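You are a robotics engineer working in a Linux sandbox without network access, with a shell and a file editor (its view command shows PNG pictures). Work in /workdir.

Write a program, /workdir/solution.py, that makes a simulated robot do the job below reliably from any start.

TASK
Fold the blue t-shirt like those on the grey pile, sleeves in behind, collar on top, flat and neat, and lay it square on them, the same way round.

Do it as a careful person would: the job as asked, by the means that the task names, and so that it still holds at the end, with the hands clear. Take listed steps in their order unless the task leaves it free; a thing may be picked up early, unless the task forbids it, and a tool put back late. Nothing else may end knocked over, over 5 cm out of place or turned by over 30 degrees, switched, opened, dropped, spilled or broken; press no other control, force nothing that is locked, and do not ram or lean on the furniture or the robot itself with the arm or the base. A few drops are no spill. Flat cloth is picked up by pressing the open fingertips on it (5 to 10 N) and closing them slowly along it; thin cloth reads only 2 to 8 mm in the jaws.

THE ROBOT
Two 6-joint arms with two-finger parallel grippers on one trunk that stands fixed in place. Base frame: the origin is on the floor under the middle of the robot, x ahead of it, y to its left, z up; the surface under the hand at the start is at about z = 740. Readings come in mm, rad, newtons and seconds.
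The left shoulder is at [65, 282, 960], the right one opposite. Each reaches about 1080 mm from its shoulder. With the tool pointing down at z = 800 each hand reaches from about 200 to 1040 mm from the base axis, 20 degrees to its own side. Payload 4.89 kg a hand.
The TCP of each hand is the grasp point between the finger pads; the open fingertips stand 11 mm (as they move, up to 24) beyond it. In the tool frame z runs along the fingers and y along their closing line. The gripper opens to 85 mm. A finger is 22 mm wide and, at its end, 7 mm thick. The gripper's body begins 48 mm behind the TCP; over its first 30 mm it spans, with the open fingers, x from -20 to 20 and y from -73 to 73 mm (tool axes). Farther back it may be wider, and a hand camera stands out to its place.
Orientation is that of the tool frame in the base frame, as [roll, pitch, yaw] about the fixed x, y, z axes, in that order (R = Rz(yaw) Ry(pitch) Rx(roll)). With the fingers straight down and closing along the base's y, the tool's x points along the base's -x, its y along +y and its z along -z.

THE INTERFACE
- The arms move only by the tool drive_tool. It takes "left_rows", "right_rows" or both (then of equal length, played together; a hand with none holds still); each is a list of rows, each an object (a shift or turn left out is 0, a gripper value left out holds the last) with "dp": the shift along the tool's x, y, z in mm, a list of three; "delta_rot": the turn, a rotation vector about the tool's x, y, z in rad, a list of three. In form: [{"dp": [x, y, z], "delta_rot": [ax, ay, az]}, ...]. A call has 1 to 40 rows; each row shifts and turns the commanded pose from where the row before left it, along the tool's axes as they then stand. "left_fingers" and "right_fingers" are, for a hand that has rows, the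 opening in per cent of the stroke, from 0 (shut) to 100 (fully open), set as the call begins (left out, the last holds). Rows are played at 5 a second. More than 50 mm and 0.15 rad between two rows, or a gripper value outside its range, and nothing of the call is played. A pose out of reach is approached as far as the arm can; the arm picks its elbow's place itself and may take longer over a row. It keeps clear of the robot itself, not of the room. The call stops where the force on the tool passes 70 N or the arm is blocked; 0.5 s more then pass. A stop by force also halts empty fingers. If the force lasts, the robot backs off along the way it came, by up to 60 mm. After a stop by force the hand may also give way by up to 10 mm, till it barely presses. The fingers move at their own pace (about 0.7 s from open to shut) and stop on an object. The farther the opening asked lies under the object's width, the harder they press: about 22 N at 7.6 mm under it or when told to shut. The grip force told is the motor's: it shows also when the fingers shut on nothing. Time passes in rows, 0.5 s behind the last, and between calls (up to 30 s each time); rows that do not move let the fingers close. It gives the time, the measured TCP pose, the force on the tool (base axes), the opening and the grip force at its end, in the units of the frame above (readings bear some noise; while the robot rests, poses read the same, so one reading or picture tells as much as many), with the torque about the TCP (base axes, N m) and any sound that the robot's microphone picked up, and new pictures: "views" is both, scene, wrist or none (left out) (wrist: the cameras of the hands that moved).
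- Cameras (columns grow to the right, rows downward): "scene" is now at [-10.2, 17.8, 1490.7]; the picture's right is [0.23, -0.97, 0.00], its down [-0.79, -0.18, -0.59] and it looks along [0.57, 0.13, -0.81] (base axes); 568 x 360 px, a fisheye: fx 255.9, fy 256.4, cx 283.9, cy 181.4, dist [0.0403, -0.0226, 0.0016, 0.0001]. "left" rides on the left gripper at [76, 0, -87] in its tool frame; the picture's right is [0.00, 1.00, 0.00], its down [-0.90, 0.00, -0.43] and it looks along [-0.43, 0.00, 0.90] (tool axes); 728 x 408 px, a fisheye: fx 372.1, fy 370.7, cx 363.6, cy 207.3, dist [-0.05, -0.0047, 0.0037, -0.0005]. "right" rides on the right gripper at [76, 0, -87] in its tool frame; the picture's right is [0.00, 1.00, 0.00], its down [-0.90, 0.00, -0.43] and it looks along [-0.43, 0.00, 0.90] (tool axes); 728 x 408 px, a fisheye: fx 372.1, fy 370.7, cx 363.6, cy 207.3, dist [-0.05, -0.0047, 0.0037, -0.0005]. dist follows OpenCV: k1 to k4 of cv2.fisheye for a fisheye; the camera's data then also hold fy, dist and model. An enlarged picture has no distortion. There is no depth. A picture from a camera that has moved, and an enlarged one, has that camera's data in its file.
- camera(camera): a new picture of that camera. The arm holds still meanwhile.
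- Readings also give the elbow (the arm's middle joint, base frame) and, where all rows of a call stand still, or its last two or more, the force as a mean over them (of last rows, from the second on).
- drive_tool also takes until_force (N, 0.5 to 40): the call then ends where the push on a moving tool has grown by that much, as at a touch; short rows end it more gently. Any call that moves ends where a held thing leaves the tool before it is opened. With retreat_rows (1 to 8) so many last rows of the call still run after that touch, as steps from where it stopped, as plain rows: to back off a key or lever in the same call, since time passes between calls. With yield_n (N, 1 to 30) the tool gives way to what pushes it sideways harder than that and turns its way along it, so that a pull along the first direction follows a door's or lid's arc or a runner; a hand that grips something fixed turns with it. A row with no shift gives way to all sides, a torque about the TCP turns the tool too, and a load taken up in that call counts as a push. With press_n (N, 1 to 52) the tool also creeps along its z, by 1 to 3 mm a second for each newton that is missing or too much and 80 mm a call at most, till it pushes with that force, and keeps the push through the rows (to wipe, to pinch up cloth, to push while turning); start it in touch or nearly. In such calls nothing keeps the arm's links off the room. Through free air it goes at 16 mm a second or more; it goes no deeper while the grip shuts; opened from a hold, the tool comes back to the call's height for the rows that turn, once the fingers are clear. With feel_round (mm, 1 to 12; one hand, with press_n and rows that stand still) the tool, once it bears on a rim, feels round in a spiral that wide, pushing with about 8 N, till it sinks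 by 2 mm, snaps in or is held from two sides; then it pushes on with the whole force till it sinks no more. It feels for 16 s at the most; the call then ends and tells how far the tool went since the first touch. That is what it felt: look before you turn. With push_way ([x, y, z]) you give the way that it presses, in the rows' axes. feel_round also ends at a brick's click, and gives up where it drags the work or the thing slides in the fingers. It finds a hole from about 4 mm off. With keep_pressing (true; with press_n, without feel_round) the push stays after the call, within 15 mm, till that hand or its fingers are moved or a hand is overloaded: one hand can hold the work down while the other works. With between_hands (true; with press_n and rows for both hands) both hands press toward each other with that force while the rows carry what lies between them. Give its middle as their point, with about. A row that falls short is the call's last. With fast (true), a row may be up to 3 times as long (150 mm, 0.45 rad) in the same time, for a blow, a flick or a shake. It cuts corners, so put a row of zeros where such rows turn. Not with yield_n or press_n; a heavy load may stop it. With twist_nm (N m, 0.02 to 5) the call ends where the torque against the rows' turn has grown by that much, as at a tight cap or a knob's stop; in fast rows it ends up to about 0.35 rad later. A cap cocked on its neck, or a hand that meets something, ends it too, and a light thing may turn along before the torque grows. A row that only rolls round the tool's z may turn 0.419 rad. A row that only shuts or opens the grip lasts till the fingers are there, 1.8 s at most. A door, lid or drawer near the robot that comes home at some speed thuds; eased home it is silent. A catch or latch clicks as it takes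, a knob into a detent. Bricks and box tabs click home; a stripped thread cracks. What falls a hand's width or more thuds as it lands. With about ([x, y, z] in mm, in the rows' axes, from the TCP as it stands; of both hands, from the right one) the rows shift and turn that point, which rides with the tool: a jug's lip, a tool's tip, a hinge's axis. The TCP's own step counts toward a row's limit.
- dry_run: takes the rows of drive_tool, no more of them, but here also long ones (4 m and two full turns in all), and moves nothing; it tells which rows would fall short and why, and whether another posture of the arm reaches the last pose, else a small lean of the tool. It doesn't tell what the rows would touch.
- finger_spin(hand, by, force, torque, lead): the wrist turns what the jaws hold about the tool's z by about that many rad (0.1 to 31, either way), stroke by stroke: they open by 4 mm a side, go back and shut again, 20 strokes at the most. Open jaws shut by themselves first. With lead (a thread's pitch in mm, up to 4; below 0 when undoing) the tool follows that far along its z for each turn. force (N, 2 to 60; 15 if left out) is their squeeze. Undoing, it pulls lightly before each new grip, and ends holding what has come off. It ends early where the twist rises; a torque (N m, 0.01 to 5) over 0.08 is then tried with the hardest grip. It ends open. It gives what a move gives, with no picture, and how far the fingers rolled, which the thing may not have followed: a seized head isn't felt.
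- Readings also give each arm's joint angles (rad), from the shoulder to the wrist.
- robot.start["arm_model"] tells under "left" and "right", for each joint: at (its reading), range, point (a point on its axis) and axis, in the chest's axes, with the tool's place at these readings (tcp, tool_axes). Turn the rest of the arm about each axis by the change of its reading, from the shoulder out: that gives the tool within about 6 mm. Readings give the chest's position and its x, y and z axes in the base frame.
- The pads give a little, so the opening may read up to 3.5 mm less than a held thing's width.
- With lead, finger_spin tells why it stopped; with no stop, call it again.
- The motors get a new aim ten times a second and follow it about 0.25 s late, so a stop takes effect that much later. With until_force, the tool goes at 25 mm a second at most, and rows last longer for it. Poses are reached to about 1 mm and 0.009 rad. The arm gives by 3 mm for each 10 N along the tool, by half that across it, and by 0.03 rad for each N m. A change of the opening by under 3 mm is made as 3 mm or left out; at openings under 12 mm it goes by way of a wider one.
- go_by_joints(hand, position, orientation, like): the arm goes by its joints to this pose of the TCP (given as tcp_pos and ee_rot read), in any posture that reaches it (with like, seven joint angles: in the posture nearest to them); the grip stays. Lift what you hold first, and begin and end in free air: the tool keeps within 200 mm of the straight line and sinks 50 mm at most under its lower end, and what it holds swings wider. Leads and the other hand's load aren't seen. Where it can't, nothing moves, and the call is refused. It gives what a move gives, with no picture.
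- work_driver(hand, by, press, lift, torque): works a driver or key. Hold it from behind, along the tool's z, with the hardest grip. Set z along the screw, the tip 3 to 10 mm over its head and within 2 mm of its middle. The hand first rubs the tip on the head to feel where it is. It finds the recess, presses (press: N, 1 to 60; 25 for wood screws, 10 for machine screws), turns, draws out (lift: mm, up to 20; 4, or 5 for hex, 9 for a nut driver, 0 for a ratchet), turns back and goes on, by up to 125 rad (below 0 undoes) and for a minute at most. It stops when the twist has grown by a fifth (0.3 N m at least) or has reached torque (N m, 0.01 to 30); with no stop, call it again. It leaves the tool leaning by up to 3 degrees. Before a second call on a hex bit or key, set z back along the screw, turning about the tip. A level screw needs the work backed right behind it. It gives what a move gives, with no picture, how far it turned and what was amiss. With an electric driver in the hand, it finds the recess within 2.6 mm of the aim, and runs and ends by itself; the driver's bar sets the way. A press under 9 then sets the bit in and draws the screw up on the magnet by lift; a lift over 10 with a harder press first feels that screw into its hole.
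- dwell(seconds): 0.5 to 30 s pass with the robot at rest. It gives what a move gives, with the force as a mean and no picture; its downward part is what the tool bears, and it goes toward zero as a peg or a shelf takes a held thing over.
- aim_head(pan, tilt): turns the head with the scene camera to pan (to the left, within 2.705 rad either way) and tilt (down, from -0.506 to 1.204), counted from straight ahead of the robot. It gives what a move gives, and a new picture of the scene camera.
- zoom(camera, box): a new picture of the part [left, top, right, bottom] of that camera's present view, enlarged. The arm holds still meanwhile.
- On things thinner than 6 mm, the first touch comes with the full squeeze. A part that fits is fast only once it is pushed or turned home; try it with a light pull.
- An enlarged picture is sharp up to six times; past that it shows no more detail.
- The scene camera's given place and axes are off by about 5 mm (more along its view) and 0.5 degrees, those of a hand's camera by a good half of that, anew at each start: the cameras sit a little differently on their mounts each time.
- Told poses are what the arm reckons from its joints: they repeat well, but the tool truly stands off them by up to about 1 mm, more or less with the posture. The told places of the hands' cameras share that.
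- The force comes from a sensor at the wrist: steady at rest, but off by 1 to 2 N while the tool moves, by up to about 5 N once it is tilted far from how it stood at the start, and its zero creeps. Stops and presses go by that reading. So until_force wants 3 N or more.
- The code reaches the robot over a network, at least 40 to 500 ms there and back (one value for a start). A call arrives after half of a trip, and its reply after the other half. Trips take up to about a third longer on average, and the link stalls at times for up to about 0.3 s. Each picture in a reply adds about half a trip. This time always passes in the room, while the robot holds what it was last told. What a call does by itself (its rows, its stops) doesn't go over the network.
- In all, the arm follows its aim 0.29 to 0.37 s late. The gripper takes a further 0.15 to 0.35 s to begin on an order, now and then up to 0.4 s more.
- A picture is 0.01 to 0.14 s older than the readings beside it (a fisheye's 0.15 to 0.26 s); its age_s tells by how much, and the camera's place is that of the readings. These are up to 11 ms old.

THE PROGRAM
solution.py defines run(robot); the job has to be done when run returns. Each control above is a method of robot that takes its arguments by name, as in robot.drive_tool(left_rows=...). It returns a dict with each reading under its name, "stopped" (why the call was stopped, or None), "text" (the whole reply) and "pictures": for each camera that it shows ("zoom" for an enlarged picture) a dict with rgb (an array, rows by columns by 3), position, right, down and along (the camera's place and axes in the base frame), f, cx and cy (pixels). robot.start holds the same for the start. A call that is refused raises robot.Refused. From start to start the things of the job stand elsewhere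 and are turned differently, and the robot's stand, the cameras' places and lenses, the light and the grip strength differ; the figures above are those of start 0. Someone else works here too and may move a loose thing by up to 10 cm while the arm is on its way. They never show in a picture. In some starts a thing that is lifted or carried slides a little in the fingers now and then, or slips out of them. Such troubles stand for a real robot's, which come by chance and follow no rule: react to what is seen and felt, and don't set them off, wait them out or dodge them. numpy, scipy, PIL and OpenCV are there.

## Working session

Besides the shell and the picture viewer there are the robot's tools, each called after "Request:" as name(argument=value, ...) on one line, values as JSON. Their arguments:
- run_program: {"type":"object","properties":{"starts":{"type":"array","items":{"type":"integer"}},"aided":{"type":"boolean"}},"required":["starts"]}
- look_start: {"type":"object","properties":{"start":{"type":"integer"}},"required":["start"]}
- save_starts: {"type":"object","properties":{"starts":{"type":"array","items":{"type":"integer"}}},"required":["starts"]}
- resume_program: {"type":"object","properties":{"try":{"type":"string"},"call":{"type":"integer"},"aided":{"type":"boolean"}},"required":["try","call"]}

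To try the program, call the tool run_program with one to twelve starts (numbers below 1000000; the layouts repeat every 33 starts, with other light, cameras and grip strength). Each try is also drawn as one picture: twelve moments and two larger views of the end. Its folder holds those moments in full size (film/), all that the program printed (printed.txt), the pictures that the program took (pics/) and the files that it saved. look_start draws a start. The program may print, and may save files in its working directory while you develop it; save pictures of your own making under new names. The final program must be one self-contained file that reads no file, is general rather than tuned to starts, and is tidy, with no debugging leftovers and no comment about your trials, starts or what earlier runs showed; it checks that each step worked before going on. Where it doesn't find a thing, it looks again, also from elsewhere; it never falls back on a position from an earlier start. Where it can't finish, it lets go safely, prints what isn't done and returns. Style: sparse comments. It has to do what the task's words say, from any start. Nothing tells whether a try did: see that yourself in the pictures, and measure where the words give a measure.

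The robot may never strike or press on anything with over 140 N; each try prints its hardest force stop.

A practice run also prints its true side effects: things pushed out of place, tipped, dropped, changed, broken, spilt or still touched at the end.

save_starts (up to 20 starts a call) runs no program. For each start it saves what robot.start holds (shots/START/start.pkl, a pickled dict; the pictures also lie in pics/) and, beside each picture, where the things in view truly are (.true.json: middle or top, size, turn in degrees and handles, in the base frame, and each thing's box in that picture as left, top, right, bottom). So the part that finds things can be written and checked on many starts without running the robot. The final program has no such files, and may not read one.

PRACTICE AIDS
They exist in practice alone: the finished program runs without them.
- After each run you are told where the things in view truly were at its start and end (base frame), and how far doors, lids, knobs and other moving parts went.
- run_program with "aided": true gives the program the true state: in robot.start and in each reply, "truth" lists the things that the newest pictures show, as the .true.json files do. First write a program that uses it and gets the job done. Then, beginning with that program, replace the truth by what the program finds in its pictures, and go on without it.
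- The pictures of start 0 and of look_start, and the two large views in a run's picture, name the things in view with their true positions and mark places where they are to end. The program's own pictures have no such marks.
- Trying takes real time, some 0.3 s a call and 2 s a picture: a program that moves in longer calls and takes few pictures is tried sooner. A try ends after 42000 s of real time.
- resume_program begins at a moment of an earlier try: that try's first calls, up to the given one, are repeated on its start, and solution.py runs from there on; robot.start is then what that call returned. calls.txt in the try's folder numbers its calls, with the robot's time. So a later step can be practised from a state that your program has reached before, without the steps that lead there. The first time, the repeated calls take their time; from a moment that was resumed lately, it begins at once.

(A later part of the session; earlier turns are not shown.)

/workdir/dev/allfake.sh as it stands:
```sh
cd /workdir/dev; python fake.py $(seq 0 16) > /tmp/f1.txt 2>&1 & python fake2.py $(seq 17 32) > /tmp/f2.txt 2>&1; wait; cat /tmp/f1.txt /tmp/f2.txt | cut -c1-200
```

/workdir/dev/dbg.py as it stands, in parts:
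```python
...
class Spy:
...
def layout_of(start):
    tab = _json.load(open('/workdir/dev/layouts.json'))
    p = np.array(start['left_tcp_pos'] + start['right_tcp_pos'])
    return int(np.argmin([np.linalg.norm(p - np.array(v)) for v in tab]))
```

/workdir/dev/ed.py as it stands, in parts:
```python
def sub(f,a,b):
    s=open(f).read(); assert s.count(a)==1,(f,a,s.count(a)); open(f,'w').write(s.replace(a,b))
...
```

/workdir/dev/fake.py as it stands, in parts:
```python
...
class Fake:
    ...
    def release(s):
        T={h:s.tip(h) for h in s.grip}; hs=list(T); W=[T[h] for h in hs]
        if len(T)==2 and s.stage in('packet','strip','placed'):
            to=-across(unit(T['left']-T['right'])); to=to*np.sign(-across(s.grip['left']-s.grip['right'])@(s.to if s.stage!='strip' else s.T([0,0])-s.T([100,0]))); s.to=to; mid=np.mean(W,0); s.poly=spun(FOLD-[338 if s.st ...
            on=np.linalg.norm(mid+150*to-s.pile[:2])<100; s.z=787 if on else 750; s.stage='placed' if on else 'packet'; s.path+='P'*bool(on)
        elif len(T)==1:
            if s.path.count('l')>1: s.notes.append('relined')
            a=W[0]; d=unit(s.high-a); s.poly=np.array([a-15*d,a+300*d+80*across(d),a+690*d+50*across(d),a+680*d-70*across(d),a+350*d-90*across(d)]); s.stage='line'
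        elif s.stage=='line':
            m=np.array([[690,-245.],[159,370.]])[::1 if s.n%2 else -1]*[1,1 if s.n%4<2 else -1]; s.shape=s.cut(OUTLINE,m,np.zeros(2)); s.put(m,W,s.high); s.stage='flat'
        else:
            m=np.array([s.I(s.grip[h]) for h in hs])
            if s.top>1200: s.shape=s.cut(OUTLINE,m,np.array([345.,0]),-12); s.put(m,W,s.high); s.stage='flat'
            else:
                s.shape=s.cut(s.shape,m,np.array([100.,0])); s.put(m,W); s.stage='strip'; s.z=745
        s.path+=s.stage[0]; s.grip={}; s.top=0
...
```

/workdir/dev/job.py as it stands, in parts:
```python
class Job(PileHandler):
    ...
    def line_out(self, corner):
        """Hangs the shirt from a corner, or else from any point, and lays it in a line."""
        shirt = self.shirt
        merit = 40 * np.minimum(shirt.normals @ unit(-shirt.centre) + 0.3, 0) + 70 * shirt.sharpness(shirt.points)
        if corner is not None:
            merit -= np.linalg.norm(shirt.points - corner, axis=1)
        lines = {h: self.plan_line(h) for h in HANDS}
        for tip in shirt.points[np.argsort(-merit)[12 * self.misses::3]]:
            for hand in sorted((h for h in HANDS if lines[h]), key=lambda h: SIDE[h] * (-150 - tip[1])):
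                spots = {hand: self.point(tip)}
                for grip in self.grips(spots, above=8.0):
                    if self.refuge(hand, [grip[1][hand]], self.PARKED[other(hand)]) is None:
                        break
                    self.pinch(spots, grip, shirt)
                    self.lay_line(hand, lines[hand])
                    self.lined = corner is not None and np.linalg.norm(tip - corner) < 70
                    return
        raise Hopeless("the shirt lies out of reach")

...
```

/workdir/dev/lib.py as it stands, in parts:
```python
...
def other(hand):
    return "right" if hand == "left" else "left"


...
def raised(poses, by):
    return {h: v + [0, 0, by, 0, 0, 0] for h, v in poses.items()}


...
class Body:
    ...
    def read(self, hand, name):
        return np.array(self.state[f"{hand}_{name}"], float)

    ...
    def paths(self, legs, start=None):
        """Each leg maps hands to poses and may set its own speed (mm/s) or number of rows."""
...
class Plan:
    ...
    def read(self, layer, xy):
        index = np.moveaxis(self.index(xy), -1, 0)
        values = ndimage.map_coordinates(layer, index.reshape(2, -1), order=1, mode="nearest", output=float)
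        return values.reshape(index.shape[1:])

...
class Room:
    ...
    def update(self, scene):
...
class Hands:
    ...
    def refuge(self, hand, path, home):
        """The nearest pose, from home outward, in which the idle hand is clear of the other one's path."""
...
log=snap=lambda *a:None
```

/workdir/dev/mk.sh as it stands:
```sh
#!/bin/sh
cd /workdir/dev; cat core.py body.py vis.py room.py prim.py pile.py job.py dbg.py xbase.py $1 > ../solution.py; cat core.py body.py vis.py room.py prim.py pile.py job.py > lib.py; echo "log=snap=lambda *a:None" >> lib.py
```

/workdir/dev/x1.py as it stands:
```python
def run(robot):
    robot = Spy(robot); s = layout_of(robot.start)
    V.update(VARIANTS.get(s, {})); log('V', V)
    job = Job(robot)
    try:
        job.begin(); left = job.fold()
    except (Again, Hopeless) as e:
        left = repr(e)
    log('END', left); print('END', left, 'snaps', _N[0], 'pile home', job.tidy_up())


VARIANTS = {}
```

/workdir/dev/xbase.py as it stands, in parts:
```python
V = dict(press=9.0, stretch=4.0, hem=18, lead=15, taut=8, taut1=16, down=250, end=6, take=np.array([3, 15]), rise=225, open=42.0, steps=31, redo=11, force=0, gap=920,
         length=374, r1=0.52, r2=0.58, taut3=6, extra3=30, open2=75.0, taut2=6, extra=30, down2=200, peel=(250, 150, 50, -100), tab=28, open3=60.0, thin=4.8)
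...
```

```bash
cd /workdir && sed -i "s/s.stage='line'\$/s.stage='line'; s.z=742/" dev/fake.py dev/fake2.py && grep -c "s.z=742" dev/fake.py && sed -i 's/force=0/force=1/' dev/xbase.py && python - <<'E'
import re
p='/workdir/dev/xbase.py'; s=open(p).read()
s=s.replace("robot = Spy(robot); s = layout_of(robot.start)\n    V.update(VARIANTS.get(s, {})); log('V', V)\n","robot = Spy(robot)\n")
open(p,'w').write(s)
print(s[-500:])
E
cat dev/x1.py; sh dev/mk.sh x1.py && time sh dev/allfake.sh
```

```text
2
 in (40, 110, 180, 250, 305)] for s in (1, -1)])
    log('PROFILE', prof.sum(0).round().astype(int), 'L', prof[0].round().astype(int), 'R', prof[1].round().astype(int))
    cv2.polylines(im, [plan.index(pile.at(np.array([143, -143, -143, 143]), np.array([186, 186, -186, -186])))[:, ::-1].round().astype(np.int32)], True, (255, 0, 0))
    _N[0] += 1; cv2.imwrite(f'v{_N[0]:02d}.png', im[::-1, ::-1, ::-1]); cv2.imwrite('top.png', im[::-1, ::-1, ::-1]); log('SNAP', _N[0], 'top at call', job.robot.n)



def run(robot):
    robot = Spy(robot); s = layout_of(robot.start)
    V.update(VARIANTS.get(s, {})); log('V', V)
    job = Job(robot)
    try:
        job.begin(); left = job.fold()
    except (Again, Hopeless) as e:
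        left = repr(e)
    log('END', left); print('END', left, 'snaps', _N[0], 'pile home', job.tidy_up())


VARIANTS = {}
0 200 llfffsp.Pp.llfffsp.Pp. END None snaps 25 pile home True [-0. -4.] clock 423.2 cpu 15 2 ['relined']
1 250 llfffsp.Pp.llfffsp.Pp. END None snaps 25 pile home True [ 0. -3.] clock 426.3 cpu 15 2 ['relined']
2 250 .llfffsp.Pp.llfffsp.Pp. END None snaps 25 pile home True [ 0. -2.] clock 428.7 cpu 15 2 ['relined']
3 500 .llfffsp.Pp.llfffsp.Pp. END None snaps 25 pile home True [-7. -2.] clock 479.0 cpu 25 2 ['relined']
4 400 .llfffsp.Pp.llfffsp.Pp. END None snaps 25 pile home True [ 0. -2.] clock 432.7 cpu 16 2 ['relined']
5 550 .llfffsp.Pp.llfffsp.Pp. END None snaps 25 pile home True [-8. -3.] clock 495.7 cpu 15 2 ['relined']
6 250 .llfffsp.Pp.llfffsp.Pp. END None snaps 25 pile home True [ 0. -3.] clock 432.2 cpu 16 2 ['relined']
7 200 .llfffsp.Pp.llfffsp.Pp. END None snaps 25 pile home True [ 0. -3.] clock 433.9 cpu 15 7 ['placed: ARMS -36 [ 377. -325.] [ 380. -330.]']
8 300 .llfffsp.Pp.llfffsp.Pp. END None snaps 25 pile home True [ 0. -3.] clock 434.9 cpu 16 7 ['placed: ARMS -25 [ 370. -316.] [ 380. -330.]']
9 400 .llfffsp.Pp.llfffsp.Pp. END None snaps 25 pile home True [-0. -4.] clock 434.9 cpu 17 2 ['relined']
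10 250 .llfffsp.Pp.llfffsp.Pp. END None snaps 25 pile home True [ 0. -3.] clock 435.6 cpu 16 2 ['relined']
11 300 .llfffsp.Pp.llfffsp.Pp. END None snaps 25 pile home True [ 0. -2.] clock 430.9 cpu 18 2 ['relined']
12 300 .llfffsp.Pp.llfffsp.Pp. END None snaps 25 pile home True [ 0. -2.] clock 429.9 cpu 15 2 ['relined']
13 450 .llfffsp.Pp.llfffsp.Pp. END None snaps 25 pile home True [-8. -3.] clock 478.9 cpu 17 2 ['relined']
14 300 .llfffsp.Pp.llfffsp.Pp. END None snaps 25 pile home True [ 0. -3.] clock 425.7 cpu 17 2 ['relined']
15 450 .llfffsp.Pp.llfffsp.Pp. END None snaps 25 pile home True [ 0. -3.] clock 433.5 cpu 13 2 ['relined']
16 400 .llfffsp.Pp.llfffsp.Pp. END None snaps 25 pile home True [ 0. -4.] clock 428.3 cpu 15 2 ['relined']
17 250 .llfffsp.Pp.llfffsp.Pp. END None snaps 25 pile home True [ 0. -3.] clock 427.1 cpu 16 2 ['relined']
18 300 .llfffsp.Pp.llfffsp.Pp. END None snaps 25 pile home True [ 0. -2.] clock 429.7 cpu 15 2 ['relined']
19 300 .llfffsp.Pp.llfffsp.Pp. END None snaps 25 pile home True [ 0. -2.] clock 427.1 cpu 15 2 ['relined']
20 250 .llfffsp.Pp.llfffsp.Pp. END None snaps 25 pile home True [ 0. -3.] clock 424.1 cpu 15 2 ['relined']
21 450 llfffsp.Pp.llfffsp.Pp. END None snaps 25 pile home True [-8. -3.] clock 464.9 cpu 15 2 ['relined']
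22 400 .llfffsp.Pp.llfffsp.Pp. END None snaps 25 pile home True [ 0. -3.] clock 431.1 cpu 16 2 ['relined']
23 300 .llfffsp.Pp.llfffsp.Pp. END None snaps 25 pile home True [ 0. -2.] clock 426.1 cpu 15 2 ['relined']
24 200 .llfffsp.Pp.llfffsp.Pp. END None snaps 25 pile home True [ 0. -2.] clock 436.0 cpu 16 2 ['relined']
25 250 .llfffsp.Pp.llfffsp.Pp END None snaps 25 pile home True [0. 0.] clock 413.7 cpu 17 2 ['relined']
26 300 .llfffsp.Pp.llfffsp.Pp. END None snaps 25 pile home True [ 0. -3.] clock 430.5 cpu 15 2 ['relined']
27 400 .llfffsp.Pp.llfffsp.Pp. END None snaps 25 pile home True [ 0. -2.] clock 453.7 cpu 15 2 ['relined']
28 350 llfffsp.Pp.llfffsp.Pp. END None snaps 25 pile home True [ 0. -4.] clock 411.5 cpu 16 2 ['relined']
29 400 .llfffsp.Pp.llfffsp.Pp. END None snaps 25 pile home True [ 0. -3.] clock 437.9 cpu 16 2 ['relined']
30 550 .llfffsp.Pp.llfffsp.Pp. END None snaps 25 pile home True [-5. -3.] clock 485.5 cpu 107 2 ['relined']
31 500 .llfffsp.Pp.llfffsp.Pp. END None snaps 25 pile home True [-7. -4.] clock 490.7 cpu 18 2 ['relined']
32 200 .llfffsp.Pp.llfffsp.Pp. END None snaps 25 pile home True [ 0. -2.] clock 432.9 cpu 16 4 ['placed: ARMS -42 [ 368. -341.] [ 380. -330.]']
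real	5m43.287s
user	10m8.519s
sys	0m2.845s
```

```bash
cd /workdir && cat dev/prim.py dev/body.py
```

```text
# A place to pinch, the heading of the closing line, the play in that heading, and for a point of cloth the way to its tip.
Spot = namedtuple("Spot", "xy line slack outward", defaults=(0.0, None))


class Hands:
    """Moves of one hand or both, checked against the reach, the room and each other."""

    PARKED = {"left": pose([420, 380, 1270], 0.0), "right": pose([380, -330, 1270], 0.0)}
    HOVER = 210.0
    # Distances from an arm's base between which a hand can pinch upright, and up to which it can leaning.
    NEAREST, UPRIGHT, LEANING = 335.0, 885.0, 995.0
    LEANS = np.array([[0, 0]] + [0.15 * k * way(a) for k in range(1, 10) for a in np.arange(12) * np.pi / 6])
    PITCHES = np.arange(-12, 13) * 0.1

    def __init__(self, robot):
        self.robot = robot
        self.body = Body(robot)
        self.room = Room(robot, self.body)
        self.holding = set()
        self.doubts = self.misses = self.berth = 0

    def fits(self, hand, v, spare=12.0):
        return self.body.reaches(hand, v, spare) and self.room.clear(*self.body.balls(hand, v))

    def apart(self, poses, by=12.0):
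        return len(poses) < 2 or self.body.gap(poses) > by + self.berth

    def free(self, legs, start=None):
        paths = self.body.paths(legs, start)
        poses = [dict(zip(paths, each)) for each in zip(*paths.values())]
        return all(all(self.fits(h, v, 2.0) for h, v in p.items()) and self.apart(p, 5.0) for p in poses)

    def held(self, hand, tip, yaw, before=(0.0, 0.0), roll=None):
        """Poses that have the fingertips at tip, each with its cost and its balls, from those that lean least.

        With roll, the lean about the closing line stays at that, so that the cloth is not twisted in its own plane.
        """
        tip = at(tip, max(tip[2], self.room.lowest(tip[:2])))
        if roll is None:
            poses = tipped(tip, yaw, spun(self.LEANS, self.body.arms[hand].bearing(tip)))
        else:
            poses = tipped(tip, yaw, roll * way(yaw) + np.outer(self.PITCHES, across(way(yaw))))
            poses[:, 3] -= roll * self.PITCHES / 2
        costs = np.linalg.norm(poses[:, 4:], axis=1) + 0.6 * np.linalg.norm(poses[:, 4:] - before, axis=1)
        for k in sorted(np.flatnonzero(self.body.reaches(hand, poses)), key=costs.take)[:40]:
            balls = self.body.balls(hand, poses[k])
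            if self.room.clear(*balls):
                yield costs[k], poses[k], balls

    def poses(self, places, height, yaws, before=None, rolls=None):
        """Poses for fingertips at these places, leaning away from each other as far as they must."""
        for count in (1, 30):
            options = [list(islice(self.held(h, at(xy, TABLE + height), yaws[h], before[h][4:] if before else (0, 0), rolls and rolls[h]), count))
                       for h, xy in places.items()]
            if not all(options):
                break
            for choice in sorted(product(*options), key=lambda each: sum(c[0] + c[0]**2 for c in each)):
                if len(choice) < 2 or between(choice[0][2], choice[1][2]) > 15 + self.berth:
                    return {h: c[1] for h, c in zip(places, choice)}
        return None

    def legs(self, yaws, *ways, rolls=None):
        """Turns (fingertip places, height, twist, leg options) into legs; None if one is out of reach."""
        legs = []
        for places, height, twist, options in ways:
            poses = self.poses(places, height, {h: yaws[h] + twist for h in places}, legs[-1] if legs else None, rolls)
            if poses is None:
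                return None
            legs.append(dict(poses, **options))
        return legs

    def pinching(self, hand, spot, opening=42.0, above=5.0):
        """Poses on the spot that have both fingertips level, the best first."""
        own = self.body.arms[hand].bearing(spot.xy)
        prefer = own + 0.4 * SIDE[hand]
        ground = self.room.ground(spot.xy)
        options = []
        if np.linalg.norm(spot.xy - self.body.arms[hand].base[:2]) < self.NEAREST:
            return
        for off in np.arange(-6, 7) * 0.26:
            for yaw in own + wrap(spot.line + off + np.array([-0.5, 0.5]) * np.pi - own):
                fingers = spot.xy + np.outer([-1, 1], across(way(yaw))) * (opening / 2 + 4)
                if abs(off) > spot.slack or abs(yaw - own) > 2.8 or fingers[:, 0].min() < self.room.near + 4:
                    continue
                if ground > TABLE or self.room.clearance(fingers).min() > 6:
                    options += [(abs(off) + 0.8 * abs(lean) + 0.2 * abs(yaw - prefer), yaw, lean) for lean in np.arange(-6, 7) * 0.12]
        for _, yaw, lean in sorted(options):
            v = tipped(at(spot.xy, ground + above + 11 * abs(np.sin(lean))), yaw, lean * way(yaw), opening)
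            if self.fits(hand, v, 8.0) and self.fits(hand, v + [0, 0, 50, 0, 0, 0], 2.0):
                yield v

    def grips(self, spots, **how):
        """The ways to pinch all spots at once, each as the poses over them and on them."""
        options = [list(enumerate(islice(self.pinching(h, spot, **how), 20))) for h, spot in spots.items()]
        for choice in sorted(product(*options), key=lambda each: sum(rank for rank, _ in each)):
            low = {h: v for h, (_, v) in zip(spots, choice)}
            hover = self.apart(low) and self.poses({h: s.xy for h, s in spots.items()}, self.HOVER, {h: v[3] for h, v in low.items()}, low)
            if hover and self.free([hover], raised(low, 50)):
                yield hover, low

    def go(self, *legs, **options):
        b = self.body
        paths = b.paths(legs)
        if len(paths) == 1:
            self.make_way(paths)
        if not all(self.room.off_walls(*b.balls(h, v), 0.0) for h, path in paths.items() for v in path):
            raise Again("the way is not clear")
        arrived = b.play(paths, **options)
        self.berth = min(self.berth + 8 * ("other arm" in b.state["text"] and not arrived), 16)
        if not arrived and "until_force" not in options:
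            raise Again(b.state["stopped"] or "the hands fell short")
        if any(b.read(h, "gripper_width") < 0.7 for h in self.holding):
            raise Again("the shirt slipped from the fingers")

    def aside(self, hand):
        return self.PARKED[hand] + [0, 240 * SIDE[hand], 60, 0, 0, 0]

    def refuge(self, hand, path, home):
        """The nearest pose, from home outward, in which the idle hand is clear of the other one's path."""
        idle = other(hand)
        for out in (0, 120, 240, 360):
            v = home + [0, out * SIDE[idle], out / 4, 0, 0, 0]
            if (not out or self.fits(idle, v)) and min(self.body.gap({hand: p, idle: v}) for p in path) > 35:
                return v
        return None

    def make_way(self, paths):
        b = self.body
        (hand, path), = paths.items()
        idle = other(hand)
        v = None if idle in self.holding else self.refuge(hand, path, b.now[idle])
        if v is not None and np.any(v != b.now[idle]):
            b.play(b.paths([{idle: v}]))

    def park(self, *legs, **options):
        """Takes both hands out of the head camera's view; returns its picture."""
        b = self.body
        if b.play(b.paths([*legs, self.PARKED]), views="scene", **options):
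            return self.room.picture(b.state)
        for hand in ("right", "left", "right"):
            for out in (0, 120):
                up = self.lifted(hand, b.now[hand] + [0, out * SIDE[hand], 0, 0, 0, 0], 60)
                legs = [{hand: b.now[hand], "rows": 4}, {hand: up, "speed": 200}, {hand: self.PARKED[hand]}]
                if b.play(b.paths(legs), **{hand + "_fingers": 50}):
                    break
        return self.room.picture(self.robot.camera(camera="scene"))

    def sink(self, low, height):
        """Goes down to the poses, feeling its way over the last part."""
        self.go(dict({h: self.lifted(h, v, height) for h, v in low.items()}, speed=400))
        self.go(dict(low, speed=100), until_force=15)
        if any(self.body.now[h][2] > v[2] + 25 for h, v in low.items()):
            raise Again("something is in the fingers' way")

    def pinch(self, spots, grip, shape, opening=42.0):
        """Pinches the cloth after checking its place with the hand cameras; returns the fingertips' places."""
        b, (hover, low) = self.body, grip
        self.go(hover, {"rows": 1}, views="wrist", **{h + "_fingers": opening / 0.85 for h in low})
        shifts = {h: self.misplaced(b.state["pictures"][h], shape, spot) for h, spot in spots.items()}
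        self.doubts = self.doubts + 1 if any(s is None for s in shifts.values()) else 0
        if self.doubts % 2:
            raise Again("the shirt is not where it was seen")
        low = {h: v if shifts[h] is None else v + [*shifts[h], 0, 0, 0, 0] for h, v in low.items()}
        if not all(self.fits(h, v, 3.0) for h, v in low.items()):
            low = next(self.grips({h: s._replace(xy=s.xy + low[h][:2] - grip[1][h][:2]) for h, s in spots.items()}, opening=opening), grip)[1]
        flat = [s for h, s in shifts.items() if s is not None and spots[h].outward is None]
        if flat:
            self.room.error += np.mean(flat, 0)
        self.sink(low, 78)
        still = lambda rows: dict({h: b.now[h] for h in low}, rows=rows)
        for _ in range(3):
            self.go(still(3), press_n=V['press'])
            if all(b.read(h, "force")[2] > 3 for h in low):
                break
        else:
            raise Again("the fingertips do not bear on the cloth")
        self.holding = set(low)
        shut = {h + "_fingers": 0 for h in low}
        self.go(still(4), press_n=V['press'], **shut)
        held = {h: b.tip(h)[:2] for h in low}
        # Shut again clear of the table, the fingers take a firmer hold.
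        self.go(raised({h: b.now[h] for h in low}, 6), {"rows": 1}, **shut)
        return held

    def misplaced(self, picture, shape, spot):
        """By how much the spot has to shift, as a hand camera sees the cloth; None if it looks different."""
        seen = Plan(picture, spot.xy - 400, spot.xy + 400, shape.plan.z, part=0.56).blue(400)
        if seen is None:
            return None
        if spot.outward is not None:
            inset = np.linalg.norm(spot.outward)
            tip = seen.tip(spot.xy, unit(spot.outward), inset + 54)
            shift = None if tip is None else tip + (inset + 8 * (self.misses % 3)) * seen.inward(tip) - spot.xy
            log('   tip', shift)
            return shift
        near = np.argsort(np.linalg.norm(seen.points - spot.xy, axis=1))[:220]
        if len(near) < 12:
            return np.zeros(2)
        shift, _, gaps = settle(seen.points[near], seen.normals[near], shape, np.zeros(2), 0.0, turning=False)
        log('   reg', -shift, len(gaps), np.mean(gaps < 9).round(2))
        return -shift if np.mean(gaps < 9) > 0.45 and np.linalg.norm(shift) < 32 else None

    def let_go(self, opening=32.0):
        here = {h: self.body.now[h] for h in self.holding}
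        self.holding = set()
        up = {h: self.lifted(h, v, 130) for h, v in here.items()}
        return self.park(dict(here, rows=3), dict(raised(here, 30), speed=150), up, **{h + "_fingers": opening / 0.85 for h in here})

    def lifted(self, hand, v, by):
        """The pose that much higher, drawn in where it would be out of reach."""
        inward = -way(self.body.arms[hand].bearing(v))
        for back in range(0, 200, 20):
            up = v + [*(back * inward), by, 0, 0, 0]
            if self.body.reaches(hand, up, 4.0):
                return up
        return v + [0, 0, by, 0, 0, 0]


def pose(p, yaw, lean=(0.0, 0.0)):
    """A hand's pose as x, y, z, yaw and the lean vector, which blend linearly along a path."""
    lean = np.asarray(lean, float)
    return np.concatenate([np.broadcast_to([*p, yaw], (*lean.shape[:-1], 4)), lean], -1)


def tip_length(opening):
    """How far the fingertips stand beyond the TCP."""
    return 57.0 * np.cos(np.arcsin(opening / 114.0 - 0.1045)) - 32.7


def tipped(tip, yaw, lean=(0.0, 0.0), opening=5.0):
    """The pose that has the fingertips at tip."""
    v = pose(tip, yaw, lean)
    v[..., :3] -= tip_length(opening) * frame(v)[..., 2]
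    return v


def raised(poses, by):
    return {h: v + [0, 0, by, 0, 0, 0] for h, v in poses.items()}


def between(a, b):
    """The gap between two arms' balls; the robot keeps a wider berth round its upper arms."""
    first, second = (radii + 40 * (radii > 47) for radii in (a[1], b[1]))
    return float(np.min(spatial.distance.cdist(a[0], b[0]) - first[:, None] - second))


class Body:
    def __init__(self, robot):
        self.robot = robot
        self.state = robot.start
        self.arms = {h: Arm(h, robot.start) for h in HANDS}
        self.now = {h: self.measured(h, 0.0) for h in HANDS}

    def read(self, hand, name):
        return np.array(self.state[f"{hand}_{name}"], float)

    def measured(self, hand, near_yaw):
        R = Rotation.from_euler("xyz", self.read(hand, "ee_rot")).as_matrix()
        lean = np.arccos(np.clip(-R[2, 2], -1, 1)) * unit(R[:2, 2])
        yaw = turn_between(R, frame(pose(np.zeros(3), 0.0, lean)))[2]
        return pose(self.read(hand, "tcp_pos"), near_yaw + wrap(yaw - near_yaw), lean)

    def reaches(self, hand, v, spare=12.0):
        return self.arms[hand].reaches(v, spare)

    def balls(self, hand, v):
        return self.arms[hand].balls(v[:3], frame(v))

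    def gap(self, poses):
        return between(*(self.balls(h, poses[h]) for h in HANDS))

    def tip(self, hand):
        return self.now[hand][:3] + tip_length(5.0) * frame(self.now[hand])[:, 2]

    def rows(self, hand, path):
        p = self.read(hand, "tcp_pos")
        R = Rotation.from_euler("xyz", self.read(hand, "ee_rot")).as_matrix()
        rows = []
        for v in path:
            R1 = frame(v)
            rows.append({"dp": (R.T @ (v[:3] - p)).tolist(), "delta_rot": turn_between(R, R1).tolist()})
            p, R = v[:3], R1
        return rows

    def play(self, paths, **options):
        """Runs one pose a row; returns whether the hands got to the last."""
        count = len(next(iter(paths.values())))
        for first in range(0, count, 40):
            rows = {h + "_rows": self.rows(h, path[first:first + 40]) for h, path in paths.items()}
            fast = any(np.linalg.norm(r["dp"]) > 49 or np.linalg.norm(r["delta_rot"]) > 0.148
                       for each in rows.values() for r in each)
            extra = dict(options, fast=True) if fast else dict(options)
            if first + 40 < count:
                extra.pop("views", None)
            self.state = self.robot.drive_tool(**rows, **extra)
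            short = False
            for h, path in paths.items():
                aim = path[min(first + 40, count) - 1]
                seen = self.measured(h, min(path, key=lambda v: np.linalg.norm(v[:3] - self.read(h, "tcp_pos")))[3])
                off = np.linalg.norm(seen[:3] - aim[:3])
                self.now[h] = aim.copy() if off < 3 else seen
                short |= off > 14 and "press_n" not in options
            if self.state["stopped"] or short:
                return False
        return True

    def paths(self, legs, start=None):
        """Each leg maps hands to poses and may set its own speed (mm/s) or number of rows."""
        hands = [h for h in HANDS if any(h in leg for leg in legs)]
        last = {h: (start or self.now)[h] for h in hands}
        paths = {h: [] for h in hands}
        for leg in legs:
            step = leg.get("speed", 600) / 5
            goal = {h: np.asarray(leg.get(h, last[h]), float) for h in hands}
            count = leg.get("rows", 1)
            for h in hands:
                d = goal[h] - last[h]
                swing = (abs(d[3]) + np.hypot(d[4], d[5])) / np.clip(step / 300, 0.13, 0.4)
                count = max(count, int(np.ceil(max(np.linalg.norm(d[:3]) / step, swing))))
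            for h in hands:
                paths[h] += [last[h] + (goal[h] - last[h]) * (i + 1) / count for i in range(count)]
            last = goal
        return paths
```

```bash
cd /workdir && awk '/START 7/,/START 8/' /tmp/fake/log.txt | awk '/REDO/{f=1} f' | head -70 | cut -c1-170
```

```text
REDO FORCED
   lack 162 goal [ 518. -517.]
   push right [   0. -403.] lean [ 0.03 -0.6 ]
#106 drive_tool {'left_rows': 1} real 0/8 clock 207.2
    left [420.0, 380.0, 1270.0] F [0, 0, 0] w 32.0 g 0.0
    ! 
    T [[0, 0, 0], [1, 0, 0]] neck [0, 1, 0] open 0 top 0
#107 drive_tool {'right_rows': 10, 'right_fingers': 100, 'fast': True} real 0/8 clock 210.1
    right [517.1, 80.0, 906.1] F [0, 0, 0] w 85.0 g 0.1
    ! 
    T [[0, 0, 0], [1, 0, 0]] neck [0, 1, 0] open 0 top 0
#108 drive_tool {'right_rows': 2, 'fast': True} real 0/8 clock 211.4
    right [517.4, 79.6, 807.7] F [0, 0, 0] w 85.0 g 0.1
    ! 
    T [[0, 0, 0], [1, 0, 0]] neck [0, 1, 0] open 0 top 0
#109 drive_tool {'right_rows': 3, 'until_force': 15} real 0/8 clock 212.9
    right [517.4, 79.6, 762.7] F [0, 0, 0] w 85.0 g 0.1
    ! 
    T [[0, 0, 0], [1, 0, 0]] neck [0, 1, 0] open 0 top 0
#110 drive_tool {'right_rows': 24} real 0/8 clock 218.6
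    right [517.4, -313.4, 905.8] F [0, 0, 0] w 85.0 g 0.1
    ! 
    T [[0, 0, 0], [1, 0, 0]] neck [0, 1, 0] open 0 top 0
#111 drive_tool {'right_rows': 12, 'views': 'wrist', 'right_fingers': 100, 'fast': True} real 0/8 clock 221.9
    right [513.4, -427.9, 1183.8] F [0, 0, 0] w 85.0 g 0.1
    ! 
    T [[0, 0, 0], [1, 0, 0]] neck [0, 1, 0] open 0 top 0
#112 drive_tool {'left_rows': 4, 'right_rows': 4, 'views': 'scene', 'fast': True} real 0/8 clock 223.6
    left [420.0, 380.0, 1270.0] F [0, 0, 0] w 32.0 g 0.0
    right [379.9, -329.9, 1270.1] F [0, 0, 0] w 85.0 g 0.1
    ! 
    T [[0, 0, 0], [1, 0, 0]] neck [0, 1, 0] open 0 top 0
#113 zoom {'camera': 'scene', 'box': [329, 157, 428, 230]} real 0/8 clock 223.6
SNAP 13 look error [ 1.9 -1.5]
   expected None [ 744.77 -545.61] -3.092889185210756
SNAP 13 fit error [ 1.9 -1.5]
   merit 0.35 area 112
#114 drive_tool {'left_rows': 9, 'views': 'wrist', 'left_fingers': 49.41, 'fast': True} real 0/8 clock 226.3
    left [368.8, -422.4, 974.0] F [0, 0, 0] w 42.0 g 0.0
    ! 
    T [[0, 0, 0], [1, 0, 0]] neck [0, 1, 0] open 0 top 0
   tip [-17.66  19.11]
#115 drive_tool {'left_rows': 2} real 0/8 clock 227.6
    left [352.7, -406.2, 887.3] F [0, 0, 0] w 42.0 g 0.0
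    ! 
    T [[0, 0, 0], [1, 0, 0]] neck [0, 1, 0] open 0 top 0
#116 drive_tool {'left_rows': 4, 'until_force': 15} real 0/8 clock 229.3
    left [352.8, -406.2, 809.3] F [0, 0, 0] w 42.0 g 0.0
    ! 
    T [[0, 0, 0], [1, 0, 0]] neck [0, 1, 0] open 0 top 0
#117 drive_tool {'left_rows': 3, 'press_n': 9.0} real 0/8 clock 230.8
    left [352.8, -406.2, 809.3] F [0, 0, 7.0] w 42.0 g 0.0
    ! 
    T [[0, 0, 0], [1, 0, 0]] neck [0, 1, 0] open 0 top 0
#118 drive_tool {'left_rows': 4, 'press_n': 9.0, 'left_fingers': 0} real 0/8 clock 232.5
    left [352.8, -406.2, 809.3] F [0, 0, 7.0] w 6 g 0.0
    ! 
    T [[0, 0, 0], [1, 0, 0]] neck [0, 1, 0] open 0 top 0
#119 drive_tool {'left_rows': 2, 'left_fingers': 0} real 0/8 clock 233.8
    left [352.8, -406.2, 815.3] F [0, 0, 0] w 6 g 0.0
    ! 
    T [[0, 0, 0], [1, 0, 0]] neck [0, 1, 0] open 0 top 0
#120 drive_tool {'left_rows': 26, 'fast': True} real 0/8 clock 239.9
    left [439.8, -266.4, 774.3] F [0, 0, 0] w 6 g 0.0
    ! 
    T [[0, 0, 0], [1, 0, 0]] neck [0, 1, 0] open 0 top 0
#121 drive_tool {'left_rows': 12, 'right_rows': 12, 'views': 'scene', 'left_fingers': 37.65, 'fast': True} real 0/8 clock 243.2
    left [419.7, 380.2, 1270.3] F [0, 0, 0] w 32.0 g 0.0
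    right [380.0, -330.0, 1270.0] F [0, 0, 0] w 85.0 g 0.1
    ! 
```

```bash
cd /workdir && cat dev/ed.py && python - <<'E'
import sys; sys.path.insert(0,'/workdir/dev')
p='/workdir/dev/job.py'; s=open(p).read()
old="""                    if self.refuge(hand, [grip[1][hand]], self.PARKED[other(hand)]) is None:
"""
new="""                    way_up = self.body.paths([dict(raised(grip[1], 90), speed=250), lines[hand][0]], grip[1])[hand]
                    if self.refuge(hand, way_up, self.PARKED[other(hand)]) is None:
"""
assert s.count(old)==1
open(p,'w').write(s.replace(old,new))
E
sh dev/mk.sh x1.py; cd dev; (python fake.py 7 8 0 5 13 | cut -c1-200) & (python fake2.py 32 24 31 21 3 | cut -c1-200); wait
```

```text
def sub(f,a,b):
    s=open(f).read(); assert s.count(a)==1,(f,a,s.count(a)); open(f,'w').write(s.replace(a,b))
def cut(f,a,b,new):
    s=open(f).read(); i=s.index(a); j=s.index(b,i) if b else len(s); open(f,'w').write(s[:i]+new+s[j:])
7 200 .llfffsp.Pp.llfffsp.Pp. END None snaps 25 pile home True [ 0. -3.] clock 433.9 cpu 16 7 ['placed: ARMS -36 [ 377. -325.] [ 380. -330.]']
8 300 .llfffsp.Pp.llfffsp.Pp. END None snaps 25 pile home True [ 0. -3.] clock 434.9 cpu 16 7 ['placed: ARMS -25 [ 370. -316.] [ 380. -330.]']
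0 200 llfffsp.Pp.llfffsp.Pp. END None snaps 25 pile home True [-0. -4.] clock 424.0 cpu 16 2 ['relined']
5 550 .llfffsp.Pp.llfffsp.Pp. END None snaps 25 pile home True [-8. -3.] clock 495.7 cpu 15 2 ['relined']
13 450 .llfffsp.Pp.llfffsp.Pp. END None snaps 25 pile home True [-8. -3.] clock 478.9 cpu 17 2 ['relined']
32 200 .llfffsp.Pp.llfffsp.Pp. END None snaps 25 pile home True [ 0. -2.] clock 432.9 cpu 16 4 ['placed: ARMS -45 [ 373. -340.] [ 380. -330.]']
24 200 .llfffsp.Pp.llfffsp.Pp. END None snaps 25 pile home True [ 0. -2.] clock 436.0 cpu 16 2 ['relined']
31 500 .llfffsp.Pp.llfffsp.Pp. END None snaps 25 pile home True [-7. -4.] clock 490.7 cpu 18 2 ['relined']
21 450 llfffsp.Pp.llfffsp.Pp. END None snaps 25 pile home True [-8. -3.] clock 464.9 cpu 16 2 ['relined']
3 500 .llfffsp.Pp.llfffsp.Pp. END None snaps 25 pile home True [-7. -2.] clock 479.0 cpu 26 2 ['relined']
```

```bash
cd /workdir && cat dev/room.py dev/pile.py
```

```text
    """A step did not go as planned, and a new look has to decide what comes next."""


class Hopeless(Exception):
    """The job cannot be finished."""


class Room:
    """What the head camera tells about the table and the things on it."""

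    def __init__(self, robot, body):
        self.robot, self.body = robot, body
        self.error = np.zeros(2)
        self.near = self.far = self.right = self.pile = self.plan = None
        self.other = False

    def picture(self, reply, camera="scene"):
        picture = reply["pictures"][camera]
        return dict(picture, position=np.asarray(picture["position"], float) + at(self.error, 0))

    def hidden(self):
        return tuple(map(np.concatenate, zip(*(self.body.balls(h, self.body.now[h]) for h in HANDS))))

    def survey(self):
        """Finds the blue shirt, turns the head to it and finds the table's edges."""
        pan = self.robot.start["head pan, tilt"][0]
        for pan in (pan, 0.0, -0.6, 0.6):
            scene = self.picture(self.robot.aim_head(pan=float(pan), tilt=0.87))
            shirt = Plan(scene, (150, -1300), (1350, 1300), TABLE, 4.0, self.hidden()).blue()
            if shirt is None:
                continue
            pan = heading(shirt.centre + [100, -30])
            scene = self.picture(self.robot.aim_head(pan=float(pan), tilt=0.87))
            plan = Plan(scene, shirt.centre - [520, 600], shirt.centre + [600, 600], TABLE, 4.0, self.hidden())
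            near, far = table_edges(plan, shirt.centre)
            if self.near is None and near is not None and far is not None and far - near > 450:
                self.near, self.far, self.middle = near, far, float(shirt.centre[1])
                plan = Plan(scene, (near, self.middle - 1150), (far + 30, self.middle + 300), TABLE, 4.0, self.hidden())
                self.right = table_end(plan, self.middle - 550) or self.middle - 720
            if self.near is not None:
                return scene
        raise Hopeless("the blue shirt or the table was not found")

    def whole(self, z):
        return Plan(self.scene, (self.near, self.middle - 950), (self.far + 30, self.middle + 950), z, 4.0, self.hidden())

    def close(self, points, z, margin=70):
        """An enlarged plan of the place that the points cover."""
        low, high = points.min(0) - margin, points.max(0) + margin
        ring = points[cv2.convexHull(points.astype(np.float32), returnPoints=False)[:, 0]]
        ring = (ring[:, None] + margin * way(np.arange(8) * np.pi / 4).T).reshape(-1, 2)
        u, v, _ = project(self.scene, np.c_[ring, np.full(len(ring), z)])
        rows, columns = self.scene["rgb"].shape[:2]
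        box = [max(0, u.min()), max(0, v.min()), min(columns - 1, u.max()), min(rows - 1, v.max())]
        self.zoom = self.picture(self.robot.zoom(camera="scene", box=[int(c) for c in box]), "zoom")
        return Plan(self.zoom, (max(low[0], self.near), low[1]), high, z, 2.0, self.hidden())

    def update(self, scene):
        self.scene = scene
        plan = self.plan = self.whole(PILE_TOP - 17)
        self.grey = plan.grey()
        pile = np.zeros(plan.seen.shape, bool) if self.grey is None else self.grey.mask
        self.from_pile = plan.distance(pile if self.pile is None else pile | plan.filled(self.pile.corners()))
        high = self.whole(TUB_TOP - 5)
        cloth = cv2.dilate((high.tint < -0.13).astype(np.uint8) & (high.light < -0.4), disc(7)) > 0
        other = (ndimage.uniform_filter(high.tint, 3) < -0.036) & ~cloth & (high.xy[..., 0] < self.far - 125)
        other = (other | (self.other & (cloth | ~high.seen))) & (self.from_pile > 12)
        self.other = cv2.morphologyEx(other.astype(np.uint8), cv2.MORPH_OPEN, disc(7)) > 0
        # The wall shows through behind the tub, so its far part is taken as continued.
        self.from_other = plan.distance(ndimage.maximum_filter1d(self.other, 21, axis=0, origin=10)) - 10

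    def clearance(self, xy):
        return np.minimum(self.plan.read(self.from_pile, xy), self.plan.read(self.from_other, xy))

    def ground(self, xy):
        return PILE_TOP if self.plan.read(self.from_pile, xy) < 0 else TABLE

    def lowest(self, xy):
        """How low shut fingertips can go there without meeting anything."""
        layers = (self.from_other, TUB_TOP), (self.from_pile, PILE_TOP)
        return next((top + 10 for layer, top in layers if self.plan.read(layer, xy) < 20), TABLE)

    def off_walls(self, centres, radii, margin=8.0):
        if self.right is None:
            return True
        x, y = centres[:, 0], centres[:, 1]
        return not np.any((x + radii > self.far - margin) | ((y - radii < self.right + margin) & (x > 250)))

    def clear(self, centres, radii, pile=True):
        """Whether an arm's balls keep off the walls and, but for the fingers, off the table and what stands on it."""
        under = np.r_[centres[:-1, 2] - radii[:-1], np.inf]
        if not self.off_walls(centres, radii, 18.0) or under.min() < TABLE + 2:
            return False
        for layer, top in ((self.from_other, TUB_TOP + 4), (self.from_pile, PILE_TOP + 4))[:1 + pile]:
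            low = under < top
            if low.any() and np.any(self.plan.read(layer, centres[low, :2]) < radii[low]):
                return False
        return True


class PileHandler(Hands):
    """Finds the grey pile, slides it to where it is needed and puts it back."""

    def __init__(self, robot):
        super().__init__(robot)
        self.home = None
        self.overlay = np.zeros(2)

    def overhead(self, place, z):
        """A plan of the place from a hand's camera; None where no hand gets above it."""
        hands = HANDS if place.centre[1] > 0 else HANDS[::-1]
        for height, hand, back, side in product((420, 340), hands, (90, 30, 150), (1, -1)):
            yaw = heading(place.collar) + side * SIDE[hand] * np.pi / 2
            over = self.poses({hand: place.centre - back * way(yaw)}, height, {hand: yaw})
            if over and np.linalg.norm(over[hand][4:]) < 0.5:
                self.go(over, {"rows": 2}, views="wrist", **{hand + "_fingers": 100})
                return Plan(self.body.state["pictures"][hand], place.centre - 300, place.centre + 300, z)
        return None

    def see_pile(self, place):
        """The pile as a hand camera sees it near that place; None where it does not show whole."""
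        for _ in range(2):
            plan = self.overhead(place, PILE_TOP - 7)
            grey = plan and plan.grey()
            if grey is None:
                return None
            pile = Folded(grey, self.home and self.home.collar)
            log('   pile', pile.centre, pile.collar, round(pile.width), round(pile.length), round(pile.notch))
            if pile.like_pile() and np.linalg.norm(pile.centre - place.centre) < 45:
                return pile
            if np.linalg.norm(grey.centre - place.centre) < 15:
                break
            place = Place(grey.centre, pile.collar if pile.like_pile() else place.collar)
        return None

    def find_pile(self):
        room = self.room
        guesses = [[room.near + 260, room.middle + dy] for dy in (-450, -700, 450)]
        for xy in guesses if room.grey is None else [room.grey.centre] + guesses:
            self.home = room.pile = self.see_pile(Place(np.array(xy), way(0)))
            if room.pile:
                return
        raise Hopeless("the grey pile was not found")

    def check_pile(self):
        self.room.pile = self.see_pile(self.room.pile) or self.room.pile

    def uncovered(self, shirt):
        """The shift of the pile from its supposed place, told by grey cloth that shows beside the shirt on it."""
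        pile, plan = self.room.pile, shirt.plan
        beside = plan.distance(shirt.mask)
        grey = plan.grey(2500, (beside < 60) & (plan.xy[..., 0] > self.room.near + 10))
        if grey is None or beside[grey.mask].min() > 6:
            return np.zeros(2)
        beyond = lambda d, half: max(d.max() - half, 0) + min(d.min() + half, 0)
        return pile.at(*map(beyond, pile.own(grey.inside), (WIDTH / 2, FOLDED / 2))) - pile.centre

    def plan_push(self, pile, shift, laden):
        """Legs that push the pile by one of its sides with both open fingertips; leaning, they pass under a shirt on top."""
        b, ahead, by = self.body, unit(shift), np.linalg.norm(shift)
        quarter = int(round(heading(spun(ahead, -heading(pile.collar))) / (np.pi / 2)))
        normal = spun(pile.collar, quarter * np.pi / 2)
        side = pile.centre - ahead * (FOLDED / 2 - 6, WIDTH / 2, FOLDED / 2 - 14, WIDTH / 2)[quarter] / (ahead @ normal)
        for lean, hand, turn in product((0.6, 0.4, 0.2, 0) if laden else (0.2, 0, 0.4, -0.25, -0.5), HANDS[::-1], (np.pi, 0)):
            own = b.arms[hand].bearing(side)
            yaw = own + wrap(heading(normal) + turn - own)
            tip = lambda d, z: tipped(at(side + (d - 11 * np.cos(lean)) * ahead, TABLE + z + 11 * abs(lean)), yaw, lean * normal, 85.0)
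            legs = [{hand: tip(-36, 150)}, {hand: tip(-36, 7), "speed": 250}, {hand: tip(by, 7), "speed": 110},
                    {hand: tip(by - 30, 7), "speed": 200}, {hand: tip(by - 45, 150), "speed": 300}]
            path = np.array(b.paths(legs[1:], legs[0])[hand])
            wrists = path[:, :3] - Arm.HAND * frame(path)[..., 2]
            if abs(yaw - own) < 2.8 and b.reaches(hand, path, 8.0).all() and wrists[:, 0].min() > 240:
                clear = all(self.room.clear(*b.balls(hand, v), pile=False) for v in path[::2])
                if clear and self.refuge(hand, path[[0, -1]], self.PARKED[other(hand)]) is not None:
                    return hand, legs
        return None

    def lanes(self, xy):
        """Axes for pushing: the pile's own, turned a little toward the table's."""
        angle = heading(self.home.collar)
        return Place(xy, way(angle - np.clip(angle, -0.3, 0.3)))

    def pushes(self, pile, goal, laden):
        """The shifts that take the pile to the goal, in an order that the hands can manage; None if there is none."""
        lanes = self.lanes(pile.centre)
        aside, along = lanes.own(goal)
        aside, along = aside * across(lanes.collar), along * lanes.collar
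        routes = [(aside, along), (along, aside)][::1 if aside @ aside > along @ along else -1]
        # The pile's far end is easiest to reach straight ahead of the right arm.
        part = np.clip((self.body.arms["right"].base[1] - pile.centre[1]) / (aside[1] or 1), 0, 1)
        for route in routes + [(part * aside, along, (1 - part) * aside)]:
            shifts = [s for s in route if np.linalg.norm(s) > 19]
            stops = [pile.moved(sum(shifts[:k], np.zeros(2))) for k in range(len(shifts) + 1)]
            if all(self.stands(stop) for stop in stops[1:]) and all(self.plan_push(*step, laden) for step in zip(stops, shifts)):
                return shifts
        return None

    def stands(self, pile):
        room, corners = self.room, pile.corners()
        rim = (corners + np.roll(corners, 1, 0)) / 2
        return (pile.centre[0] > room.near + 80 and corners[:, 0].max() < room.far - 20 and corners[:, 1].min() > room.right + 20
                and room.plan.read(room.from_other, np.vstack([corners, rim])).min() > 15)

    def can_slide(self, goal, laden):
        """Whether the pile can go there and, laden or not, home again, even if it overshoots."""
        pile, home = self.room.pile, self.home.centre
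        beyond = goal + np.clip(goal - home, -20, 20)
        return (self.pushes(pile, goal, False) is not None
                and all(self.pushes(Place(xy, pile.collar), home, laden) is not None for xy in (goal, beyond)))

    def slide(self, goal, laden=False):
        """Pushes the pile to the goal; returns whether it got there."""
        room = self.room
        for _ in range(6):
            shifts = self.pushes(room.pile, goal, laden)
            if not shifts:
                break
            hand, legs = self.plan_push(room.pile, shifts[0], laden)
            log('   push', hand, shifts[0].round(), 'lean', legs[0][hand][4:])
            idle = {other(hand): self.refuge(hand, [leg[hand] for leg in legs], self.PARKED[other(hand)])}
            if idle[other(hand)] is not None:
                self.go(idle)
            self.go(legs[0], **{hand + "_fingers": 100})
            self.sink({hand: legs[1][hand]}, 45)
            self.go(*legs[2:])
            room.pile = room.pile.moved(shifts[0])
            room.pile = (self.see_stack() if laden else self.see_pile(room.pile)) or room.pile
        return np.linalg.norm(room.pile.centre - goal) < 35

    def see_stack(self):
        """The pile's place, told by a folded shirt that covers it."""
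        plan = self.overhead(self.room.pile, PILE_TOP + 8)
        shirt = plan and plan.blue()
        stack = shirt and Folded(shirt, self.room.pile.collar)
        return Place(stack.centre - self.overlay, self.room.pile.collar) if stack and stack.like_pile() else None

    def make_room(self, laden):
        """Slides the pile aside where it leaves too little of the table for the flat shirt."""
        room, home = self.room, self.home
        ys = home.centre[1] + np.arange(0, 1200, 10)
        taken = room.plan.read(room.from_other, np.c_[np.full(len(ys), room.near + 420), ys]) < 0
        lack = V['gap'] - (ys[taken].min(initial=ys[-1]) - home.corners()[:, 1].max())
        goals = [self.lanes(home.centre).at(-by, 0) for by in np.arange(lack, 35, -20)]
        goal = next((g for g in goals if self.can_slide(g, False)), home.centre)
        log('   lack', round(lack), 'goal', goal.round())
        if np.linalg.norm(goal - room.pile.centre) > 40:
            self.slide(goal, laden)

    def strain(self, centres, collar, farthest):
        """How far beyond their easy reach the hands have to go to lay a folded shirt at these places."""
        reaches = [np.linalg.norm(Place(centres, collar).at(70 * SIDE[h], along) - self.body.arms[h].base[:2], axis=-1)
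                   for h in HANDS for along in (-160, 200)]
        return sum(np.maximum(r - farthest, 0) + np.maximum(370 - r, 0) for r in reaches)

    def can_lay(self, place):
        """Whether both hands reach high over the collar end of a pile at that place, and down to its other end."""
        yaws = dict.fromkeys(HANDS, heading(place.collar) - np.pi / 2)
        yaws["left"] += np.pi
        rolls = dict.fromkeys(HANDS, -0.15)
        return all(self.poses({h: place.at(66 * SIDE[h], along) for h in HANDS}, height, yaws, None, rolls)
                   for along, height in ((225, 480), (225, 380), (-160, 50)))

    def within_reach(self, shirt=None, thrift=0.15):
        """A place near its own where both hands can work over the pile, clear of the shirt."""
        home = self.home
        aside, along = (g.ravel() for g in np.meshgrid(np.arange(-100, 660, 20), np.arange(-240, 1, 20)))
        goals = self.lanes(home.centre).at(aside, along)
        cost = self.strain(goals, home.collar, 930) + thrift * np.abs(aside + 100 * (thrift > 1)) + 0.25 * np.abs(along) + 25 * (along < 0)
        cost += 10 * (np.linalg.norm(goals - self.room.pile.centre, axis=1) > 14)
        likely = (self.strain(goals, home.collar, 1030) < 130) & (goals[:, 0] > self.room.near + 100)
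        for goal in goals[likely][np.argsort(cost[likely])]:
            place = Place(goal, home.collar)
            if shirt is None or self.room.plan.read(self.swept(place), shirt.points).min() > 12:
                if self.stands(place) and self.can_lay(place) and self.can_slide(goal, True):
                    return place
        return None

    def swept(self, place):
        """The distance from what the pile passes over on its way to that place."""
        pile, plan, lanes = self.room.pile, self.room.plan, self.lanes(self.room.pile.centre)
        aside, along = lanes.own(place.centre)
        return plan.distance(plan.filled(np.vstack([Place(lanes.at(a, b), pile.collar).corners() for a in (0, aside) for b in (0, along)])))
```

```bash
cd /workdir && python - <<'E'
import sys; sys.path.insert(0,'/workdir/dev')
from ed import sub
sub('/workdir/dev/job.py',"self.body.paths([dict(raised(grip[1], 90), speed=250), lines[hand][0]], grip[1])[hand]","self.body.paths([grip[0], lines[hand][0]], grip[1])[hand]")
E
sh dev/mk.sh x1.py; cd dev; (python fake.py 7 8 | cut -c1-200) & (python fake2.py 32 24 | cut -c1-200); wait;  awk '/START 7/,/START 8/' /tmp/fake/log.txt | awk '/REDO/{f=1} f' | grep -v '!\|T \[' | sed -n 20,46p | cut -c1-170
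```

```text
7 200 .llfffsp.Pp.llfffsp.Pp. END None snaps 25 pile home True [ 0. -3.] clock 431.7 cpu 16 2 ['relined']
8 300 .llfffsp.Pp.llfffsp.Pp. END None snaps 25 pile home True [ 0. -3.] clock 433.3 cpu 16 2 ['relined']
32 200 .llfffsp.Pp.llfffsp.Pp. END None snaps 25 pile home True [ 0. -2.] clock 430.5 cpu 16 2 ['relined']
24 200 .llfffsp.Pp.llfffsp.Pp. END None snaps 25 pile home True [ 0. -2.] clock 436.0 cpu 16 2 ['relined']
SNAP 13 look error [ 1.9 -1.5]
   expected None [ 744.77 -545.61] -3.092889185210756
SNAP 13 fit error [ 1.9 -1.5]
   merit 0.35 area 112
#114 drive_tool {'right_rows': 7, 'views': 'wrist', 'right_fingers': 49.41, 'fast': True} real 0/9 clock 225.9
    right [667.4, -439.8, 974.2] F [0, 0, 0] w 42.0 g 0.1
   tip [-47.95  24.21]
#115 drive_tool {'right_rows': 2, 'fast': True} real 0/9 clock 227.2
    right [619.7, -415.4, 887.2] F [0, 0, 0] w 42.0 g 0.1
#116 drive_tool {'right_rows': 4, 'until_force': 15} real 0/9 clock 228.9
    right [619.7, -415.4, 809.3] F [0, 0, 0] w 42.0 g 0.1
#117 drive_tool {'right_rows': 3, 'press_n': 9.0} real 0/9 clock 230.4
    right [619.7, -415.4, 809.3] F [0, 0, 7.0] w 42.0 g 0.1
#118 drive_tool {'right_rows': 4, 'press_n': 9.0, 'right_fingers': 0} real 0/9 clock 232.1
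    right [619.7, -415.4, 809.3] F [0, 0, 7.0] w 6 g 0.1
#119 drive_tool {'right_rows': 2, 'right_fingers': 0} real 0/9 clock 233.4
    right [619.7, -415.4, 815.3] F [0, 0, 0] w 6 g 0.1
#120 drive_tool {'right_rows': 25, 'fast': True} real 0/9 clock 239.3
    right [440.8, 394.5, 774.0] F [0, 0, 0] w 6 g 0.1
#121 drive_tool {'left_rows': 12, 'right_rows': 12, 'views': 'scene', 'right_fingers': 37.65, 'fast': True} real 0/9 clock 242.6
    left [420.0, 380.0, 1270.0] F [0, 0, 0] w 32.0 g 0.0
    right [379.8, -329.7, 1270.3] F [0, 0, 0] w 32.0 g 0.1
#122 zoom {'camera': 'scene', 'box': [200, 183, 349, 232]} real 0/9 clock 242.6
SNAP 14 look error [ 1.9 -1.5]
   expected None [ 523.12 -100.23] 2.8738891389101684
SNAP 14 fit error [ 1.9 -1.5]
   merit 0.27 area 82
```

```bash
cd /workdir && rm -rf old_dev_027 && cp -r dev old_dev_027 && grep -n "^V = " -A1 solution.py && grep -n "layouts.json\|layout_of" solution.py; python -c "import ast;ast.parse(open('solution.py').read())"; df -h /workdir | tail -1
```

```text
1643:V = dict(press=9.0, stretch=4.0, hem=18, lead=15, taut=8, taut1=16, down=250, end=6, take=np.array([3, 15]), rise=225, open=42.0, steps=31, redo=11, force=1, gap=920,
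1644-         length=374, r1=0.52, r2=0.58, taut3=6, extra3=30, open2=75.0, taut2=6, extra=30, down2=200, peel=(250, 150, 50, -100), tab=28, open3=60.0, thin=4.8)
1637:def layout_of(start):
1638:    tab = _json.load(open('/workdir/dev/layouts.json'))
1672:    robot = Spy(robot); s = layout_of(robot.start)
/dev/vda        252G  9.1G   73G  12% /
```

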